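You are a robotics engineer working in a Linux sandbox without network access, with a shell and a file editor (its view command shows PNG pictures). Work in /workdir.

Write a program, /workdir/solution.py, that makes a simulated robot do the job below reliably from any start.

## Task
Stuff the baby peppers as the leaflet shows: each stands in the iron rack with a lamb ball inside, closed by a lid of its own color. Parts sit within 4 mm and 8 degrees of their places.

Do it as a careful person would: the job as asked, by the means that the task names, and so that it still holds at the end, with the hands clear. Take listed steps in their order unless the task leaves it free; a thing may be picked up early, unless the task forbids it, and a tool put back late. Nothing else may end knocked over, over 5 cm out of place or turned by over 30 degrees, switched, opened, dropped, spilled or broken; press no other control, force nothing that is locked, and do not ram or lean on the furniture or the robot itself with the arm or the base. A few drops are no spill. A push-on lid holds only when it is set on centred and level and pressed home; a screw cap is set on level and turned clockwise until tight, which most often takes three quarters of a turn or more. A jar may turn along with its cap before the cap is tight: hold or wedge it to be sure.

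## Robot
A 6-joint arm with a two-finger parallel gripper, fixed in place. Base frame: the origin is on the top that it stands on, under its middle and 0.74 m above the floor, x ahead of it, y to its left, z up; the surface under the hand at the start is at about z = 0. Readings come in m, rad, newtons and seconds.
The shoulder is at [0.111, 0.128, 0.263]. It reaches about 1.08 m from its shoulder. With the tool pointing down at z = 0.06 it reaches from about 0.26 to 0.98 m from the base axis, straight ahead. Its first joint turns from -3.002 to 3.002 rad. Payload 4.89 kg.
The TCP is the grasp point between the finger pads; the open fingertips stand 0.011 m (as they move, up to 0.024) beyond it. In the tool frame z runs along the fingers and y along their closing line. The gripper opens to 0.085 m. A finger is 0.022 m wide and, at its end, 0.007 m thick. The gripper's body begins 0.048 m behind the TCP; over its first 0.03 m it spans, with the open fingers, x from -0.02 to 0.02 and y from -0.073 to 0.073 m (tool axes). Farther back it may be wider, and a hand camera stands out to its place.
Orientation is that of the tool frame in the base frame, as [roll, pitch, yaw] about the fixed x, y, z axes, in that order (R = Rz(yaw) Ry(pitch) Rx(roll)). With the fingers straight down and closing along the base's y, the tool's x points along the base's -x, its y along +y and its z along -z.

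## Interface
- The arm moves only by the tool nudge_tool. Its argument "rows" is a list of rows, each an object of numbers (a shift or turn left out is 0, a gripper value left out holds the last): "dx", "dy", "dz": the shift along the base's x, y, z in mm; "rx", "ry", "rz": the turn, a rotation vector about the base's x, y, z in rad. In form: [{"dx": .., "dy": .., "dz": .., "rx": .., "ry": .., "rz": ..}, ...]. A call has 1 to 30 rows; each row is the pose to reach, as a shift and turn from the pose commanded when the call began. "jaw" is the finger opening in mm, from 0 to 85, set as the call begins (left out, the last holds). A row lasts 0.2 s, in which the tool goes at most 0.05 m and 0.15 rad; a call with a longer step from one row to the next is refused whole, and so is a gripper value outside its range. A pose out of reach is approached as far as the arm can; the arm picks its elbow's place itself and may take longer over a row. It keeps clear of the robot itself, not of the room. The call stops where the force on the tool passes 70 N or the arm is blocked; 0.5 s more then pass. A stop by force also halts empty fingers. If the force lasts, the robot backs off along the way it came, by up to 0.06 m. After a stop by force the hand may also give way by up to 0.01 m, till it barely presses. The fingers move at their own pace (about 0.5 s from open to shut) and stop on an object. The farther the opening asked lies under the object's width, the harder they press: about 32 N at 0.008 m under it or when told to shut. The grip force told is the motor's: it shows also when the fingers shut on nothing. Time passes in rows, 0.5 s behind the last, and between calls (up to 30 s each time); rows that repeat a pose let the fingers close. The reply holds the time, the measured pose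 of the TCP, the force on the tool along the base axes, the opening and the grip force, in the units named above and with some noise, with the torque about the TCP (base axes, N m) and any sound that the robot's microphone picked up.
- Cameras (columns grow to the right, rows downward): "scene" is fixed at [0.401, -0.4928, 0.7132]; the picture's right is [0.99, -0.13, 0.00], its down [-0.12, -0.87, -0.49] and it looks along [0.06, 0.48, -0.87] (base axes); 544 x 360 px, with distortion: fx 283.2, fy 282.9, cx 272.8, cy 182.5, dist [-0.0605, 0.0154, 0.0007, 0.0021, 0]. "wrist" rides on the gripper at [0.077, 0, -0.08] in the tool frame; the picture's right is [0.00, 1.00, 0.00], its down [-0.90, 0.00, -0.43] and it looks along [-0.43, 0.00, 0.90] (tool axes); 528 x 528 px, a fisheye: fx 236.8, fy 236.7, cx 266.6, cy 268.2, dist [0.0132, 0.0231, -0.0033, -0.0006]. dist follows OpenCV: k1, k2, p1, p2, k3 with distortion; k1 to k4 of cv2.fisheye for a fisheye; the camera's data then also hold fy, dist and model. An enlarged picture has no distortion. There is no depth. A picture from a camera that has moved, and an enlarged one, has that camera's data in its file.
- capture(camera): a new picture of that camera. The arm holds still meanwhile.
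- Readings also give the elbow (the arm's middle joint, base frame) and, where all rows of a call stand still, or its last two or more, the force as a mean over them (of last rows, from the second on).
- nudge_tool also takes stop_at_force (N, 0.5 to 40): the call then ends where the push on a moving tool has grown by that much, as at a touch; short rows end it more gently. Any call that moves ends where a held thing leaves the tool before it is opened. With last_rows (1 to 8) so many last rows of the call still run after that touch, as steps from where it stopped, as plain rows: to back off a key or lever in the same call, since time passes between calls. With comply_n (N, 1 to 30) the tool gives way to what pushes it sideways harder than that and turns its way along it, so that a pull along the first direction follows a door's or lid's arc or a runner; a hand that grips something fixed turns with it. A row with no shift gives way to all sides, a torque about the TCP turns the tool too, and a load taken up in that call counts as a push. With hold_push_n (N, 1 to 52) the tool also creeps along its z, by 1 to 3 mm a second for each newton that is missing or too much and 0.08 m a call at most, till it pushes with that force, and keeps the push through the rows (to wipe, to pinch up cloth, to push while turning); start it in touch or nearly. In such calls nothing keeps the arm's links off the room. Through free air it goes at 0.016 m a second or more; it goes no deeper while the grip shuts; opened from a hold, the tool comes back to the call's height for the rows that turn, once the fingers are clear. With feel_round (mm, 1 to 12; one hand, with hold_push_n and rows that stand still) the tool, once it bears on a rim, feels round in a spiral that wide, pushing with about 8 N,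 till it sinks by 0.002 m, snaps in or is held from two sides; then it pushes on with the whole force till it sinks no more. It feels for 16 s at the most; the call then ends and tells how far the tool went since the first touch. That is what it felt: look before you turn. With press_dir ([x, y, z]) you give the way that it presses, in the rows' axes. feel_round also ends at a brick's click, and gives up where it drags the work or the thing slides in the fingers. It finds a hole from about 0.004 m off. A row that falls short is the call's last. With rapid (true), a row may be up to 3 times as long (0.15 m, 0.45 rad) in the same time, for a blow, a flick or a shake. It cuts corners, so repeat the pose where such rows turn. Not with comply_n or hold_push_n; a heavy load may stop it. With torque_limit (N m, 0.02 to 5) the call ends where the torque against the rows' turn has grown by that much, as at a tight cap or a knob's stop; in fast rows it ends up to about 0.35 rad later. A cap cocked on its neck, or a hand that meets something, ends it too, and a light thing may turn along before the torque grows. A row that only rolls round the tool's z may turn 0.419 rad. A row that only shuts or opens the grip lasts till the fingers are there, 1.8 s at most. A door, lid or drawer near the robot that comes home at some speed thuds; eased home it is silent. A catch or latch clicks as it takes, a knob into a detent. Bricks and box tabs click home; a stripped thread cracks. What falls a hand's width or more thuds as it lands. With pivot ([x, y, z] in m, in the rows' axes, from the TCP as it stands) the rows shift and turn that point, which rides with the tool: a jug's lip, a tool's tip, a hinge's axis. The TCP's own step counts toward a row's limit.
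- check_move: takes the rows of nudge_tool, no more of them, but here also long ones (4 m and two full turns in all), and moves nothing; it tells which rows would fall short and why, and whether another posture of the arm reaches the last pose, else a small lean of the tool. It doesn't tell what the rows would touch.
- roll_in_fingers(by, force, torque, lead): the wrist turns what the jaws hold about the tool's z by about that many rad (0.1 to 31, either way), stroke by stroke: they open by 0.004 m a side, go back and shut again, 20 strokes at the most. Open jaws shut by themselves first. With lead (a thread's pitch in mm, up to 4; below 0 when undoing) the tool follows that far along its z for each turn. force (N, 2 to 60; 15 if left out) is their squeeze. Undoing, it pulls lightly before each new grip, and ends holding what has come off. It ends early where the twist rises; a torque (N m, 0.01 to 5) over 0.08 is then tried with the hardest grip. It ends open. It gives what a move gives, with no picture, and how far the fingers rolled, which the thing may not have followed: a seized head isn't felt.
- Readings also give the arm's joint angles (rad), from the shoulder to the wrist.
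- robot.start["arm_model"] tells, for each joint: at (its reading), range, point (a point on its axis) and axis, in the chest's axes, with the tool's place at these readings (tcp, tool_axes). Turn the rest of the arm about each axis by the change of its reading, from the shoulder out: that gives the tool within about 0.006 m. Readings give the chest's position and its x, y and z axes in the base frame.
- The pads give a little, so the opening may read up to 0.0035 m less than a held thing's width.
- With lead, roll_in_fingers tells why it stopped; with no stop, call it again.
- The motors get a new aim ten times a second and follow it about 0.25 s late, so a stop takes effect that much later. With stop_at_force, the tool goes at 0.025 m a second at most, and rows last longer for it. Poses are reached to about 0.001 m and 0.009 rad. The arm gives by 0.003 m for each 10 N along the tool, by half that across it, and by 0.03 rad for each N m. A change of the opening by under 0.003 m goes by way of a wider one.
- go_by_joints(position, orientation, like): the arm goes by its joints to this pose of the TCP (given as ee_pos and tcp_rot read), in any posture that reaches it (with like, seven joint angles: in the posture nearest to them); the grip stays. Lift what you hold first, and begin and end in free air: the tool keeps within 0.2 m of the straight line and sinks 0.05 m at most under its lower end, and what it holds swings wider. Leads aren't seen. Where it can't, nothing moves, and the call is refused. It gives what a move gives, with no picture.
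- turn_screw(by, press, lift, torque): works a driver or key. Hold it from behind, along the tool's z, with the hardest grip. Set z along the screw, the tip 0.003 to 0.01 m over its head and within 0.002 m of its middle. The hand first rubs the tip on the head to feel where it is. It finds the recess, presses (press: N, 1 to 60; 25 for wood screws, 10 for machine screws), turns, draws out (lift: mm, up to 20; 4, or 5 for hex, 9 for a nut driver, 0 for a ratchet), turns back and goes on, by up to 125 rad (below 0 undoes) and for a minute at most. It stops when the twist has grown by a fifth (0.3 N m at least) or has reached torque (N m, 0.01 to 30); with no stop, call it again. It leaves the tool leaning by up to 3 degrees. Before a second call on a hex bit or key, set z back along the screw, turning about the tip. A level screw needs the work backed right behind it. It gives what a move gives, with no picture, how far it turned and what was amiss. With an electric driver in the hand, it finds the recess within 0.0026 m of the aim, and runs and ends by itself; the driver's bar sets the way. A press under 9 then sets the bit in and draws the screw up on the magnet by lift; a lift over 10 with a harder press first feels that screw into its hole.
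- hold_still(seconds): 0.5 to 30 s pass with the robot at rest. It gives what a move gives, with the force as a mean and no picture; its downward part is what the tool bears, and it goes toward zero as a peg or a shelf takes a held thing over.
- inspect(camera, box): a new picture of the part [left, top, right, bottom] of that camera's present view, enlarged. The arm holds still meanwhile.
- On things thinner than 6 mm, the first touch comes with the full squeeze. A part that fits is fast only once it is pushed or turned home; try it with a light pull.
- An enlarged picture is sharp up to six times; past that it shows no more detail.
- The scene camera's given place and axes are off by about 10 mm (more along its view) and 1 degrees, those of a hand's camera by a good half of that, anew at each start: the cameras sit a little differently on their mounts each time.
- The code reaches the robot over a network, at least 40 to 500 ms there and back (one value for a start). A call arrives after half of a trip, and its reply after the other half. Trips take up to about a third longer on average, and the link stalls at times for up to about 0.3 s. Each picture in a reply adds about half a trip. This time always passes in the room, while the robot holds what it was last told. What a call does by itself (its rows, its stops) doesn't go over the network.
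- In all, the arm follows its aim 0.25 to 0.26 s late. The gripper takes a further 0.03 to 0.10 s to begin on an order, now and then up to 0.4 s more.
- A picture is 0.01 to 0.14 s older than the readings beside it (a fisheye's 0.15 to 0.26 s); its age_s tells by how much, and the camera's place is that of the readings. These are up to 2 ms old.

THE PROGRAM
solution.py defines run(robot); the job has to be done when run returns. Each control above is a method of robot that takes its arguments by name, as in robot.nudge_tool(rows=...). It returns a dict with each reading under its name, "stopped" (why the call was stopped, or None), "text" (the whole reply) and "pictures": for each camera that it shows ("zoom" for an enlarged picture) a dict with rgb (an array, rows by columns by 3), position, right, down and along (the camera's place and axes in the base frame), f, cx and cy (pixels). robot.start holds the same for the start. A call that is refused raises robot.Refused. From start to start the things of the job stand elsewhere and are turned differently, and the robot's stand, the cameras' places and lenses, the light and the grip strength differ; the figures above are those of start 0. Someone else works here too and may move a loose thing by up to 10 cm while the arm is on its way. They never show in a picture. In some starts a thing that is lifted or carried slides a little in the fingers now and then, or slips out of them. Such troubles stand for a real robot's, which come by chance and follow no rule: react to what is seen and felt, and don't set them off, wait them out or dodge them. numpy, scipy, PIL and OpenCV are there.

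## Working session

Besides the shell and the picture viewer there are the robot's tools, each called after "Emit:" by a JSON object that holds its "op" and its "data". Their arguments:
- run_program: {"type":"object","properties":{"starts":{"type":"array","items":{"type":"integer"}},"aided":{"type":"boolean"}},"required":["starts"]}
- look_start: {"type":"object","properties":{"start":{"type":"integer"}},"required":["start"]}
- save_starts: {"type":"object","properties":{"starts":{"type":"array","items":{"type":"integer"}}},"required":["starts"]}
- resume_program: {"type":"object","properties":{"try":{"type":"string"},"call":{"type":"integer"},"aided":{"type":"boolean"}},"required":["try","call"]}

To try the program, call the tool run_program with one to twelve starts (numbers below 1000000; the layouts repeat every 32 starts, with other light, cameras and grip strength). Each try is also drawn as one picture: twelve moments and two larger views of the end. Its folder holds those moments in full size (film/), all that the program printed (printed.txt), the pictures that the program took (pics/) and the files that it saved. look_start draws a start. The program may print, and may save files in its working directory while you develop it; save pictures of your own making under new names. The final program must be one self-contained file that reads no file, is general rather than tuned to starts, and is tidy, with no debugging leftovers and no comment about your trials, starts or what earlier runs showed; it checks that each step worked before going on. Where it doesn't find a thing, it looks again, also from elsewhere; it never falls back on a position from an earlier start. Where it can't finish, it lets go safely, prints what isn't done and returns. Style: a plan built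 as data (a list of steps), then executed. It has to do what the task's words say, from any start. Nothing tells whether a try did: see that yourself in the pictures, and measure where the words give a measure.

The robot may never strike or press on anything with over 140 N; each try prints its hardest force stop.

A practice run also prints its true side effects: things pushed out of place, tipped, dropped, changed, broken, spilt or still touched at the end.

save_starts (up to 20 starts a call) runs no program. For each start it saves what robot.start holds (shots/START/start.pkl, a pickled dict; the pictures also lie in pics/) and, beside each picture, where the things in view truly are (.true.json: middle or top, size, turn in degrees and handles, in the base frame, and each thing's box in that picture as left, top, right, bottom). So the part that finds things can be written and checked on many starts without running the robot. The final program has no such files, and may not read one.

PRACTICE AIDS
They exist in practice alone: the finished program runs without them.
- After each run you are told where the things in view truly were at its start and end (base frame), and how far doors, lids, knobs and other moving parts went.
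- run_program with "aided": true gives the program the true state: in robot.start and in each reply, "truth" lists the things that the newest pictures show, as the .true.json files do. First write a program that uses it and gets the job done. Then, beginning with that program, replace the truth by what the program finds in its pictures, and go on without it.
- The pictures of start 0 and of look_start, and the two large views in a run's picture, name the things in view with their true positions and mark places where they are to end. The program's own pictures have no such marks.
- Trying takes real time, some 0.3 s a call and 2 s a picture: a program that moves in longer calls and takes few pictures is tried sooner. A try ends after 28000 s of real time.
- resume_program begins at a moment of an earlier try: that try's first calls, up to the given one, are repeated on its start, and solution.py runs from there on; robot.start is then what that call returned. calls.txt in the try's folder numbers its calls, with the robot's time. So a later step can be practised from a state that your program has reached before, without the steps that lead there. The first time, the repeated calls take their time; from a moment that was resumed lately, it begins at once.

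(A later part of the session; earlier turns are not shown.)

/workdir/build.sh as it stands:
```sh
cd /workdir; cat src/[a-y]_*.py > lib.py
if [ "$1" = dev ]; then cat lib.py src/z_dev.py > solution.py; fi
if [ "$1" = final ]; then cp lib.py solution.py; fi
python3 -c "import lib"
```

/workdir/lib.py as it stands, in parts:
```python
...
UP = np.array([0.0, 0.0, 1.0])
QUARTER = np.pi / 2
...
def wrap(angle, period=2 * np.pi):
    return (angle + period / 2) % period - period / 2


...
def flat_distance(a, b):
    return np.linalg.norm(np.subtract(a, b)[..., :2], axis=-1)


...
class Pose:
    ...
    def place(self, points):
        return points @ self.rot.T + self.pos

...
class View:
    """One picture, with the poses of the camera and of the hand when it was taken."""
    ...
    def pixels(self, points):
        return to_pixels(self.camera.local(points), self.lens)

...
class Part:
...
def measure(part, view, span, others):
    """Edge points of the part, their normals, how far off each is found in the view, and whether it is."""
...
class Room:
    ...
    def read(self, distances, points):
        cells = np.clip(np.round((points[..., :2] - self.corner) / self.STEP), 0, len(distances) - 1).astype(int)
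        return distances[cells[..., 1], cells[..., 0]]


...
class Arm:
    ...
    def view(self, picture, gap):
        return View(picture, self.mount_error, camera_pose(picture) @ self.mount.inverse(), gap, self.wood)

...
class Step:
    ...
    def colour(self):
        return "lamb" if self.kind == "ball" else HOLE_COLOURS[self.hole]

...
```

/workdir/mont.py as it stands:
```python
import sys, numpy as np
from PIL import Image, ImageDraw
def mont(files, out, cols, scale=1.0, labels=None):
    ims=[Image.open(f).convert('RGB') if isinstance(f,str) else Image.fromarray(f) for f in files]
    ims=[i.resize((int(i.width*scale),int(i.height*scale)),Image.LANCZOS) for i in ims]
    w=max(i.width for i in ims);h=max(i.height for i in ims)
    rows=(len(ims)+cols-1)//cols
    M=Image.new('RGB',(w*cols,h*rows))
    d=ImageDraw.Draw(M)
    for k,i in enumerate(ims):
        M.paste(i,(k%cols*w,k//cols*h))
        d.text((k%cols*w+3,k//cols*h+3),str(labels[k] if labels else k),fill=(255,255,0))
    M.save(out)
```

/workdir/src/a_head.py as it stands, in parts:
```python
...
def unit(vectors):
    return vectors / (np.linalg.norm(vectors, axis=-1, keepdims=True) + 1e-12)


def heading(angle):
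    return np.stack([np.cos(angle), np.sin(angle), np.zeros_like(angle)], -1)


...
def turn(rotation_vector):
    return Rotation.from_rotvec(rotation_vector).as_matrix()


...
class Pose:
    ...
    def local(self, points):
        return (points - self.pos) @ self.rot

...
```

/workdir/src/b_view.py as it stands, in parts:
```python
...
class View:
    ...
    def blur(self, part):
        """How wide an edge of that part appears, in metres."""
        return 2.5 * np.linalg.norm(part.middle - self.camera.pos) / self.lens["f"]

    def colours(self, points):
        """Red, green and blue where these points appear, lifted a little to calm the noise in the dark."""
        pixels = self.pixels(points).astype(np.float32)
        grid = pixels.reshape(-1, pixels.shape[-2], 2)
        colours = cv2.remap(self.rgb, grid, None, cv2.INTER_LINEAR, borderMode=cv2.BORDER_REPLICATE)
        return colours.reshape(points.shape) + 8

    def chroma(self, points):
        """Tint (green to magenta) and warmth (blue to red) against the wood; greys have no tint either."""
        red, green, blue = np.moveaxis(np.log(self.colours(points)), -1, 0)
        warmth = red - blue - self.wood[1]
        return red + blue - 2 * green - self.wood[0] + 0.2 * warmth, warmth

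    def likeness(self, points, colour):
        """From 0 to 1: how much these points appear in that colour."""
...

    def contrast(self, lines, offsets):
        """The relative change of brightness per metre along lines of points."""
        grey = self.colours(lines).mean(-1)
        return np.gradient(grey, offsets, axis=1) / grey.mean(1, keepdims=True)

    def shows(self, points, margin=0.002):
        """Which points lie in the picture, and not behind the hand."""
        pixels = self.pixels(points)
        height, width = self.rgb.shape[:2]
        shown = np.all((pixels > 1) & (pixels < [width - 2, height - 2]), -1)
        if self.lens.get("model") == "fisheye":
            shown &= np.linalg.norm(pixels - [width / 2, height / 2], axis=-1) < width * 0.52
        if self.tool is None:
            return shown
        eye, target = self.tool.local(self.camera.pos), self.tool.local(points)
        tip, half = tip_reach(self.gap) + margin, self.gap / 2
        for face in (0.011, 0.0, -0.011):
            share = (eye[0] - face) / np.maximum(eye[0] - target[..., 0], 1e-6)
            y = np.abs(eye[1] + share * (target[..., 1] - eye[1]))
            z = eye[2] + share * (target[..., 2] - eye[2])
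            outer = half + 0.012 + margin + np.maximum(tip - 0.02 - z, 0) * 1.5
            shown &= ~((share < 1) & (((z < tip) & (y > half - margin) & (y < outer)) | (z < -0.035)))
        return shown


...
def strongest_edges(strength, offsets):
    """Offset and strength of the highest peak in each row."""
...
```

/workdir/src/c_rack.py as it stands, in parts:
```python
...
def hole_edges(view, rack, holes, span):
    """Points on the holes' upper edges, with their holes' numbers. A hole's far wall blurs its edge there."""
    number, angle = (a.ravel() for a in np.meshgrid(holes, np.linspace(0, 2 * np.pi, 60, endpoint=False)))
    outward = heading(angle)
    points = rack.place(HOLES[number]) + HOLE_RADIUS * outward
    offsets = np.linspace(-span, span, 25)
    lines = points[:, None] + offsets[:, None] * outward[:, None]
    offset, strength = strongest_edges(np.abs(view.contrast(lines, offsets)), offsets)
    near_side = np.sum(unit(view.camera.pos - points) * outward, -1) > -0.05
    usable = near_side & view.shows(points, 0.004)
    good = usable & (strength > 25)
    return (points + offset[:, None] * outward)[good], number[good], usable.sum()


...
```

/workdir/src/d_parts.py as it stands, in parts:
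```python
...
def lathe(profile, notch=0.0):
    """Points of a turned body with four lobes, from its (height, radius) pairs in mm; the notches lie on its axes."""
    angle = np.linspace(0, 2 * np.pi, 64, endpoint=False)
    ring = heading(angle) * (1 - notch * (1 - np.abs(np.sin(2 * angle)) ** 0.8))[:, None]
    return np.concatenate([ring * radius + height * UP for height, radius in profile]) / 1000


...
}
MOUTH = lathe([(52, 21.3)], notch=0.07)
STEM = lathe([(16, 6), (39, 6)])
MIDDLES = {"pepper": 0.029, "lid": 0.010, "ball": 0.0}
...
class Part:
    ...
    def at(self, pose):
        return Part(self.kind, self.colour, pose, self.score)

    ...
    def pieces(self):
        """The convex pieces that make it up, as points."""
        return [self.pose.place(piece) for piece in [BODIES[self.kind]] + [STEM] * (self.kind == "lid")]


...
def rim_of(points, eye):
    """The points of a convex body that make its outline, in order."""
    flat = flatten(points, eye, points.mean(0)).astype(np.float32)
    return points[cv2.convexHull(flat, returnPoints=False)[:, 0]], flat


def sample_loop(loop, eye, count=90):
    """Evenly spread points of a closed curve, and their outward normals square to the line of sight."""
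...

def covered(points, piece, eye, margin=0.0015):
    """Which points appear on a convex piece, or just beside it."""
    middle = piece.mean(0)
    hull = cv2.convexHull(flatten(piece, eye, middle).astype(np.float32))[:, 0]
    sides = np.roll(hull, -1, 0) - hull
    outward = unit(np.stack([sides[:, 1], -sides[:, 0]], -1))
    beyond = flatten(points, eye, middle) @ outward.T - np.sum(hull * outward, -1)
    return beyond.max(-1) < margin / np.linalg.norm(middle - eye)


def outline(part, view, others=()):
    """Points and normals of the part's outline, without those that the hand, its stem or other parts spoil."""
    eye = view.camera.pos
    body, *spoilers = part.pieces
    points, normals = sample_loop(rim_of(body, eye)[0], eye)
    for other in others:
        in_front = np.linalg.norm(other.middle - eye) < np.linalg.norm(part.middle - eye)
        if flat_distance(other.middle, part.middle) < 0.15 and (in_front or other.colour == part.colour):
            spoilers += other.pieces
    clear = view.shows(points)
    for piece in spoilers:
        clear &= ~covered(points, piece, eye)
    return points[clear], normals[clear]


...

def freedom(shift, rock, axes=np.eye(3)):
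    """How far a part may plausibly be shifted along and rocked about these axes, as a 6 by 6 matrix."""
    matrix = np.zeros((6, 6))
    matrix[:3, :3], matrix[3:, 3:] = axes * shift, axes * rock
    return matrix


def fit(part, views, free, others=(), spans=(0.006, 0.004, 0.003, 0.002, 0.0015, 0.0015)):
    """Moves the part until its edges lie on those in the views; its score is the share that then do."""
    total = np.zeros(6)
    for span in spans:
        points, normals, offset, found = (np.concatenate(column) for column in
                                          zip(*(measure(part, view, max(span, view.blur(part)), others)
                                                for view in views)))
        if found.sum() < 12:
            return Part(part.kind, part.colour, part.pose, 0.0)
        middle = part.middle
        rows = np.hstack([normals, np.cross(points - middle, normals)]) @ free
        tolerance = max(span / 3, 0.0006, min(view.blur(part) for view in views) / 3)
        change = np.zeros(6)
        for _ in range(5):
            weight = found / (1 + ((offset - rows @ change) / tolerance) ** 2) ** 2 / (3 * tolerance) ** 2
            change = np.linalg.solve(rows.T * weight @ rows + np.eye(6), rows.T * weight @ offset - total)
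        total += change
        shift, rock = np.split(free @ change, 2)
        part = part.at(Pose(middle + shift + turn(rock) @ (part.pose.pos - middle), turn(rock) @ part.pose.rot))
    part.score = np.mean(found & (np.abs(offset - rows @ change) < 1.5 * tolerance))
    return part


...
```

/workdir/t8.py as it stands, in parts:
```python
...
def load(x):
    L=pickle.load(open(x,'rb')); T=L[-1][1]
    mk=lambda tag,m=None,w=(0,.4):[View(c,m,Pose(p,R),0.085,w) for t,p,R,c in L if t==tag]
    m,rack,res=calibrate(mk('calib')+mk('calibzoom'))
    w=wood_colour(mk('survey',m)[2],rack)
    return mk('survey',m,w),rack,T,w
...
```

Emit:
{"op": "run_program", "data": {"starts": [44,45,46,47,48,49,50,51], "aided": true}}

```text
start 44: the program ran to its end; ended at 187 s after 85 calls; force stops 0; side effects: none; picture: runs/012_start44/film.png
truly, at the start (base frame, m): iron pepper rack middle [0.258, 0.598, 0.016], turned 45.0 degrees; red baby pepper middle [0.144, 0.43, 0.026], turned -151.0 degrees; lamb ball middle [0.119, 0.662, 0.02], turned -134.0 degrees; red pepper lid middle [0.292, 0.916, 0.02], turned -132.0 degrees; yellow baby pepper middle [-0.001, 0.49, 0.026], turned -101.0 degrees; lamb ball middle [0.164, 0.708, 0.02], turned -84.0 degrees; yellow pepper lid middle [0.413, 0.485, 0.02], turned 51.0 degrees; green baby pepper middle [0.234, 0.34, 0.026], turned 24.0 degrees; lamb ball middle [0.208, 0.754, 0.02], turned -34.0 degrees; green pepper lid middle [0.447, 0.798, 0.02], turned -36.0 degrees; green baby pepper middle [0.033, 0.59, 0.026], turned 23.0 degrees; lamb ball middle [0.077, 0.714, 0.02], turned 108.0 degrees; green pepper lid middle [0.459, 0.659, 0.02], turned -4.0 degrees; yellow baby pepper middle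 [0.373, 0.406, 0.026], turned -52.0 degrees; lamb ball middle [0.126, 0.745, 0.02], turned 66.0 degrees; yellow pepper lid middle [0.337, 0.804, 0.02], turned 58.0 degrees
truly, at the end (base frame, m): iron pepper rack middle [0.258, 0.598, 0.016], turned 45.0 degrees; red baby pepper middle [0.23, 0.514, 0.032], turned -135.0 degrees; lamb ball middle [0.119, 0.662, 0.02], turned -134.0 degrees; red pepper lid middle [0.292, 0.916, 0.02], turned -132.0 degrees; yellow baby pepper middle [0.231, 0.625, 0.032], turned -136.0 degrees; lamb ball middle [0.164, 0.708, 0.02], turned -84.0 degrees; yellow pepper lid middle [0.413, 0.485, 0.02], turned 51.0 degrees; green baby pepper middle [0.234, 0.34, 0.026], turned 24.0 degrees; lamb ball middle [0.208, 0.754, 0.02], turned -34.0 degrees; green pepper lid middle [0.447, 0.798, 0.02], turned -36.0 degrees; green baby pepper middle [0.175, 0.571, 0.032], turned -45.0 degrees; lamb ball middle [0.077, 0.714, 0.02], turned 108.0 degrees; green pepper lid middle [0.459, 0.659, 0.02], turned -4.0 degrees; yellow baby pepper middle [0.398, 0.349, 0.026], turned -57.0 degrees; lamb ball middle [0.126, 0.745, 0.02], turned 66.0 degrees; yellow pepper lid middle [0.337, 0.804, 0.02], turned 58.0 degrees

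start 45: the program ran to its end; ended at 18 s after 10 calls; force stops 0; side effects: none; picture: runs/012_start45/film.png
truly, at the start (base frame, m): iron pepper rack middle [0.329, 0.668, 0.016], turned 45.0 degrees; red baby pepper middle [0.172, 0.568, 0.026], turned -147.0 degrees; lamb ball middle [0.171, 0.711, 0.02], turned -135.0 degrees; red pepper lid middle [0.444, 0.95, 0.02], turned -146.0 degrees; yellow baby pepper middle [-0.015, 0.61, 0.026], turned -63.0 degrees; lamb ball middle [0.216, 0.756, 0.02], turned -85.0 degrees; yellow pepper lid middle [0.612, 0.645, 0.02], turned -49.0 degrees; green baby pepper middle [0.291, 0.413, 0.026], turned 135.0 degrees; lamb ball middle [0.3, 0.834, 0.016], turned -39.0 degrees; green pepper lid middle [0.499, 0.876, 0.02], turned 147.0 degrees; green baby pepper middle [0.086, 0.647, 0.026], turned -116.0 degrees; lamb ball middle [0.134, 0.748, 0.02], turned 15.0 degrees; green pepper lid middle [0.511, 0.77, 0.02], turned -111.0 degrees; yellow baby pepper middle [0.365, 0.512, 0.026], turned -141.0 degrees; lamb ball middle [0.212, 0.84, 0.02], turned -38.0 degrees; yellow pepper lid middle [0.352, 0.878, 0.02], turned 54.0 degrees
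truly, at the end (base frame, m): iron pepper rack middle [0.329, 0.668, 0.016], turned 45.0 degrees; red baby pepper middle [0.172, 0.568, 0.026], turned -147.0 degrees; lamb ball middle [0.171, 0.711, 0.02], turned -135.0 degrees; red pepper lid middle [0.444, 0.95, 0.02], turned -146.0 degrees; yellow baby pepper middle [-0.015, 0.61, 0.026], turned -63.0 degrees; lamb ball middle [0.216, 0.756, 0.02], turned -85.0 degrees; yellow pepper lid middle [0.612, 0.645, 0.02], turned -49.0 degrees; green baby pepper middle [0.291, 0.413, 0.026], turned 135.0 degrees; lamb ball middle [0.3, 0.834, 0.016], turned -39.0 degrees; green pepper lid middle [0.499, 0.876, 0.02], turned 147.0 degrees; green baby pepper middle [0.086, 0.647, 0.026], turned -116.0 degrees; lamb ball middle [0.134, 0.748, 0.02], turned 15.0 degrees; green pepper lid middle [0.511, 0.77, 0.02], turned -111.0 degrees; yellow baby pepper middle [0.365, 0.512, 0.026], turned -141.0 degrees; lamb ball middle [0.212, 0.84, 0.02], turned -38.0 degrees; yellow pepper lid middle [0.352, 0.878, 0.02], turned 54.0 degrees

start 46: the program ran to its end; ended at 23 s after 10 calls; force stops 0; side effects: none; picture: runs/012_start46/film.png
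truly, at the start (base frame, m): iron pepper rack middle [0.329, 0.668, 0.016], turned 45.0 degrees; red baby pepper middle [0.191, 0.543, 0.026], turned 162.0 degrees; lamb ball middle [0.182, 0.725, 0.02], turned -135.0 degrees; red pepper lid middle [0.422, 0.949, 0.02], turned -117.0 degrees; yellow baby pepper middle [0.011, 0.661, 0.026], turned -129.0 degrees; lamb ball middle [0.227, 0.77, 0.02], turned -85.0 degrees; yellow pepper lid middle [0.575, 0.677, 0.02], turned -85.0 degrees; green baby pepper middle [0.209, 0.367, 0.026], turned 96.0 degrees; lamb ball middle [0.272, 0.815, 0.02], turned -35.0 degrees; green pepper lid middle [0.514, 0.899, 0.02], turned -5.0 degrees; green baby pepper middle [0.059, 0.583, 0.026], turned 82.0 degrees; lamb ball middle [0.081, 0.704, 0.016], turned 117.0 degrees; green pepper lid middle [0.446, 0.829, 0.02], turned 18.0 degrees; yellow baby pepper middle [0.326, 0.417, 0.026], turned 91.0 degrees; lamb ball middle [0.19, 0.807, 0.02], turned 65.0 degrees; yellow pepper lid middle [0.345, 0.871, 0.02], turned -166.0 degrees
truly, at the end (base frame, m): iron pepper rack middle [0.329, 0.668, 0.016], turned 45.0 degrees; red baby pepper middle [0.191, 0.543, 0.026], turned 162.0 degrees; lamb ball middle [0.182, 0.725, 0.02], turned -135.0 degrees; red pepper lid middle [0.422, 0.949, 0.02], turned -117.0 degrees; yellow baby pepper middle [0.011, 0.661, 0.026], turned -129.0 degrees; lamb ball middle [0.227, 0.77, 0.02], turned -85.0 degrees; yellow pepper lid middle [0.575, 0.677, 0.02], turned -85.0 degrees; green baby pepper middle [0.209, 0.367, 0.026], turned 96.0 degrees; lamb ball middle [0.272, 0.815, 0.02], turned -35.0 degrees; green pepper lid middle [0.514, 0.899, 0.02], turned -5.0 degrees; green baby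 pepper middle [0.059, 0.583, 0.026], turned 82.0 degrees; lamb ball middle [0.081, 0.704, 0.016], turned 117.0 degrees; green pepper lid middle [0.446, 0.829, 0.02], turned 18.0 degrees; yellow baby pepper middle [0.326, 0.417, 0.026], turned 91.0 degrees; lamb ball middle [0.19, 0.807, 0.02], turned 65.0 degrees; yellow pepper lid middle [0.345, 0.871, 0.02], turned -166.0 degrees

start 47: the program ran to its end; ended at 136 s after 78 calls; force stops 0; side effects: none; picture: runs/012_start47/film.png
truly, at the start (base frame, m): iron pepper rack middle [0.562, -0.223, 0.016], turned -45.0 degrees; red baby pepper middle [0.455, -0.055, 0.026], turned 130.0 degrees; lamb ball middle [0.633, -0.103, 0.02], turned 139.0 degrees; red pepper lid middle [0.854, -0.324, 0.02], turned 132.0 degrees; yellow baby pepper middle [0.598, 0.109, 0.026], turned -105.0 degrees; lamb ball middle [0.682, -0.145, 0.02], turned -171.0 degrees; yellow pepper lid middle [0.464, -0.415, 0.02], turned 144.0 degrees; green baby pepper middle [0.218, -0.047, 0.026], turned -57.0 degrees; lamb ball middle [0.73, -0.187, 0.02], turned -121.0 degrees; green pepper lid middle [0.779, -0.39, 0.02], turned 144.0 degrees; green baby pepper middle [0.509, 0.0, 0.026], turned -114.0 degrees; lamb ball middle [0.574, 0.033, 0.016], turned -24.0 degrees; green pepper lid middle [0.689, -0.365, 0.02], turned -77.0 degrees; yellow baby pepper middle [0.394, -0.3, 0.026], turned -115.0 degrees; lamb ball middle [0.692, -0.067, 0.02], turned 103.0 degrees; yellow pepper lid middle [0.796, -0.256, 0.02], turned -4.0 degrees
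truly, at the end (base frame, m): iron pepper rack middle [0.562, -0.223, 0.016], turned -45.0 degrees; red baby pepper middle [0.479, -0.196, 0.032], turned 135.0 degrees; lamb ball middle [0.633, -0.103, 0.02], turned 139.0 degrees; red pepper lid middle [0.854, -0.324, 0.02], turned 132.0 degrees; yellow baby pepper middle [0.598, 0.109, 0.026], turned -105.0 degrees; lamb ball middle [0.682, -0.145, 0.02], turned -171.0 degrees; yellow pepper lid middle [0.464, -0.415, 0.02], turned 144.0 degrees; green baby pepper middle [0.218, -0.047, 0.026], turned -57.0 degrees; lamb ball middle [0.73, -0.187, 0.02], turned -121.0 degrees; green pepper lid middle [0.779, -0.39, 0.02], turned 144.0 degrees; green baby pepper middle [0.589, -0.306, 0.032], turned -134.0 degrees; lamb ball middle [0.574, 0.033, 0.016], turned -24.0 degrees; yellow baby pepper middle [0.535, -0.251, 0.032], turned -156.0 degrees; lamb ball middle [0.692, -0.067, 0.02], turned 103.0 degrees; yellow pepper lid middle [0.796, -0.256, 0.02], turned -4.0 degrees; red baby pepper middle [0.469, -0.006, 0.026], turned -87.0 degrees

start 48: the program ran to its end; ended at 491 s after 292 calls; force stops 0; side effects: none; picture: runs/012_start48/film.png
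truly, at the start (base frame, m): iron pepper rack middle [0.597, -0.326, 0.016], turned -47.0 degrees; red baby pepper middle [0.488, -0.147, 0.026], turned 131.0 degrees; lamb ball middle [0.689, -0.146, 0.02], turned 135.0 degrees; red pepper lid middle [0.972, -0.364, 0.02], turned -151.0 degrees; yellow baby pepper middle [0.608, 0.026, 0.026], turned -22.0 degrees; lamb ball middle [0.735, -0.192, 0.02], turned -175.0 degrees; yellow pepper lid middle [0.773, -0.424, 0.02], turned -78.0 degrees; green baby pepper middle [0.298, -0.287, 0.026], turned -95.0 degrees; lamb ball middle [0.78, -0.237, 0.02], turned -125.0 degrees; green pepper lid middle [0.856, -0.479, 0.02], turned -98.0 degrees; green baby pepper middle [0.591, -0.128, 0.026], turned -133.0 degrees; lamb ball middle [0.677, -0.038, 0.016], turned 133.0 degrees; green pepper lid middle [0.841, -0.365, 0.02], turned 63.0 degrees; yellow baby pepper middle [0.372, -0.204, 0.026], turned 133.0 degrees; lamb ball middle [0.771, -0.155, 0.02], turned -25.0 degrees; yellow pepper lid middle [0.889, -0.293, 0.02], turned -155.0 degrees
truly, at the end (base frame, m): iron pepper rack middle [0.597, -0.326, 0.016], turned -47.0 degrees; red baby pepper middle [0.516, -0.296, 0.032], turned 125.0 degrees; red pepper lid middle [0.679, -0.356, 0.072], turned -138.0 degrees; yellow baby pepper middle [0.626, -0.3, 0.032], turned 42.0 degrees; yellow pepper lid middle [0.57, -0.353, 0.072], turned -55.0 degrees; green baby pepper middle [0.573, -0.243, 0.032], turned 37.0 degrees; green pepper lid middle [0.574, -0.241, 0.072], turned -142.0 degrees; green baby pepper middle [0.622, -0.41, 0.032], turned -147.0 degrees; green pepper lid middle [0.621, -0.409, 0.072], turned 43.0 degrees; yellow baby pepper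 middle [0.569, -0.352, 0.032], turned 133.0 degrees; yellow pepper lid middle [0.627, -0.299, 0.072], turned -141.0 degrees; red baby pepper middle [0.678, -0.358, 0.032], turned 41.0 degrees; red pepper lid middle [0.516, -0.295, 0.072], turned 48.0 degrees; meatball dish middle [0.753, -0.173, 0.005], turned -45.0 degrees; air knob middle [0.329, -0.032, 0.01], turned -45.0 degrees; leaflet middle [0.871, -0.01, 0.133], turned -43.0 degrees

start 49: the program ran to its end; ended at 96 s after 43 calls; force stops 0; side effects: none; picture: runs/012_start49/film.png
truly, at the start (base frame, m): iron pepper rack middle [0.597, 0.222, 0.016], turned 8.0 degrees; red baby pepper middle [0.4, 0.262, 0.026], turned -157.0 degrees; lamb ball middle [0.547, 0.372, 0.02], turned -179.0 degrees; red pepper lid middle [0.882, 0.378, 0.02], turned 90.0 degrees; yellow baby pepper middle [0.308, 0.363, 0.026], turned 13.0 degrees; lamb ball middle [0.611, 0.373, 0.02], turned -129.0 degrees; yellow pepper lid middle [0.811, 0.143, 0.02], turned -103.0 degrees; green baby pepper middle [0.259, 0.099, 0.026], turned 168.0 degrees; lamb ball middle [0.675, 0.375, 0.02], turned -79.0 degrees; green pepper lid middle [0.883, 0.249, 0.02], turned -82.0 degrees; green baby pepper middle [0.394, 0.36, 0.026], turned -97.0 degrees; lamb ball middle [0.546, 0.424, 0.02], turned -29.0 degrees; green pepper lid middle [0.794, 0.308, 0.02], turned -2.0 degrees; yellow baby pepper middle [0.369, 0.173, 0.026], turned 176.0 degrees; lamb ball middle [0.61, 0.425, 0.02], turned 21.0 degrees; yellow pepper lid middle [0.78, 0.398, 0.02], turned 79.0 degrees
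truly, at the end (base frame, m): iron pepper rack middle [0.597, 0.222, 0.016], turned 8.0 degrees; red baby pepper middle [0.4, 0.262, 0.026], turned -157.0 degrees; lamb ball middle [0.547, 0.372, 0.02], turned -179.0 degrees; red pepper lid middle [0.882, 0.378, 0.02], turned 90.0 degrees; yellow baby pepper middle [0.308, 0.363, 0.026], turned 13.0 degrees; lamb ball middle [0.611, 0.373, 0.02], turned -129.0 degrees; yellow pepper lid middle [0.811, 0.143, 0.02], turned -103.0 degrees; green baby pepper middle [0.259, 0.099, 0.026], turned 168.0 degrees; lamb ball middle [0.675, 0.375, 0.02], turned -79.0 degrees; green pepper lid middle [0.883, 0.249, 0.02], turned -82.0 degrees; green baby pepper middle [0.515, 0.251, 0.032], turned -166.0 degrees; lamb ball middle [0.546, 0.424, 0.02], turned -29.0 degrees; green pepper lid middle [0.794, 0.308, 0.02], turned -2.0 degrees; yellow baby pepper middle [0.328, 0.118, 0.026], turned 178.0 degrees; lamb ball middle [0.61, 0.425, 0.02], turned 21.0 degrees; yellow pepper lid middle [0.78, 0.398, 0.02], turned 79.0 degrees

start 50: the program ran to its end; ended at 457 s after 291 calls; force stops 0; side effects: none; picture: runs/012_start50/film.png
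truly, at the start (base frame, m): iron pepper rack middle [0.655, 0.24, 0.016], turned 0.0 degrees; red baby pepper middle [0.459, 0.31, 0.026], turned -180.0 degrees; lamb ball middle [0.591, 0.384, 0.02], turned 180.0 degrees; red pepper lid middle [0.879, 0.421, 0.02], turned -112.0 degrees; yellow baby pepper middle [0.371, 0.466, 0.026], turned 132.0 degrees; lamb ball middle [0.655, 0.384, 0.02], turned -130.0 degrees; yellow pepper lid middle [0.796, 0.094, 0.02], turned 172.0 degrees; green baby pepper middle [0.326, 0.087, 0.026], turned 124.0 degrees; lamb ball middle [0.719, 0.384, 0.02], turned -80.0 degrees; green pepper lid middle [0.935, 0.267, 0.02], turned -88.0 degrees; green baby pepper middle [0.357, 0.373, 0.026], turned -180.0 degrees; lamb ball middle [0.572, 0.448, 0.02], turned 126.0 degrees; green pepper lid middle [0.84, 0.303, 0.02], turned -8.0 degrees; yellow baby pepper middle [0.432, 0.209, 0.026], turned -60.0 degrees; lamb ball middle [0.655, 0.436, 0.02], turned 20.0 degrees; yellow pepper lid middle [0.797, 0.378, 0.02], turned 93.0 degrees
truly, at the end (base frame, m): iron pepper rack middle [0.655, 0.24, 0.016], turned 0.0 degrees; red baby pepper middle [0.734, 0.279, 0.032], turned -178.0 degrees; red pepper lid middle [0.732, 0.279, 0.072], turned -91.0 degrees; yellow baby pepper middle [0.654, 0.2, 0.032], turned 179.0 degrees; yellow pepper lid middle [0.655, 0.201, 0.072], turned -180.0 degrees; green baby pepper middle [0.576, 0.278, 0.032], turned -179.0 degrees; green pepper lid middle [0.733, 0.202, 0.072], turned -88.0 degrees; green baby pepper middle [0.734, 0.201, 0.032], turned -179.0 degrees; green pepper lid middle [0.575, 0.279, 0.072], turned 0.0 degrees; yellow baby pepper middle [0.653, 0.28, 0.032], turned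 -88.0 degrees; yellow pepper lid middle [0.654, 0.279, 0.072], turned 88.0 degrees; red baby pepper middle [0.577, 0.201, 0.032], turned -5.0 degrees; red pepper lid middle [0.577, 0.2, 0.072], turned 179.0 degrees; meatball dish middle [0.655, 0.41, 0.005], turned 0.0 degrees; leaflet middle [0.669, 0.604, 0.133], turned 1.0 degrees

start 51: the program ran to its end; ended at 162 s after 80 calls; force stops 0; side effects: none; picture: runs/012_start51/film.png
truly, at the start (base frame, m): iron pepper rack middle [0.552, -0.234, 0.016], turned -52.0 degrees; red baby pepper middle [0.372, -0.093, 0.026], turned 128.0 degrees; lamb ball middle [0.619, -0.076, 0.02], turned 135.0 degrees; red pepper lid middle [0.857, -0.326, 0.02], turned 5.0 degrees; yellow baby pepper middle [0.579, 0.074, 0.026], turned 138.0 degrees; lamb ball middle [0.664, -0.121, 0.02], turned -175.0 degrees; yellow pepper lid middle [0.656, -0.414, 0.02], turned -83.0 degrees; green baby pepper middle [0.268, -0.09, 0.026], turned 134.0 degrees; lamb ball middle [0.79, -0.175, 0.016], turned -112.0 degrees; green pepper lid middle [0.799, -0.402, 0.02], turned -173.0 degrees; green baby pepper middle [0.471, 0.034, 0.026], turned -130.0 degrees; lamb ball middle [0.655, -0.039, 0.02], turned -75.0 degrees; green pepper lid middle [0.723, -0.348, 0.02], turned -87.0 degrees; yellow baby pepper middle [0.322, -0.231, 0.026], turned -20.0 degrees; lamb ball middle [0.701, -0.084, 0.02], turned -25.0 degrees; yellow pepper lid middle [0.834, -0.229, 0.02], turned 52.0 degrees
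truly, at the end (base frame, m): iron pepper rack middle [0.552, -0.234, 0.016], turned -52.0 degrees; red baby pepper middle [0.473, -0.196, 0.032], turned 117.0 degrees; lamb ball middle [0.619, -0.076, 0.02], turned 135.0 degrees; red pepper lid middle [0.857, -0.326, 0.02], turned 5.0 degrees; yellow baby pepper middle [0.579, 0.074, 0.026], turned 138.0 degrees; lamb ball middle [0.664, -0.121, 0.02], turned -175.0 degrees; yellow pepper lid middle [0.656, -0.414, 0.02], turned -83.0 degrees; green baby pepper middle [0.268, -0.09, 0.026], turned 134.0 degrees; lamb ball middle [0.79, -0.175, 0.016], turned -112.0 degrees; green pepper lid middle [0.799, -0.402, 0.02], turned -173.0 degrees; green baby pepper middle [0.569, -0.319, 0.032], turned 134.0 degrees; lamb ball middle [0.655, -0.039, 0.02], turned -75.0 degrees; green pepper lid middle [0.723, -0.348, 0.02], turned -87.0 degrees; yellow baby pepper middle [0.52, -0.258, 0.032], turned 38.0 degrees; lamb ball middle [0.701, -0.084, 0.02], turned -25.0 degrees; yellow pepper lid middle [0.834, -0.229, 0.02], turned 52.0 degrees
```

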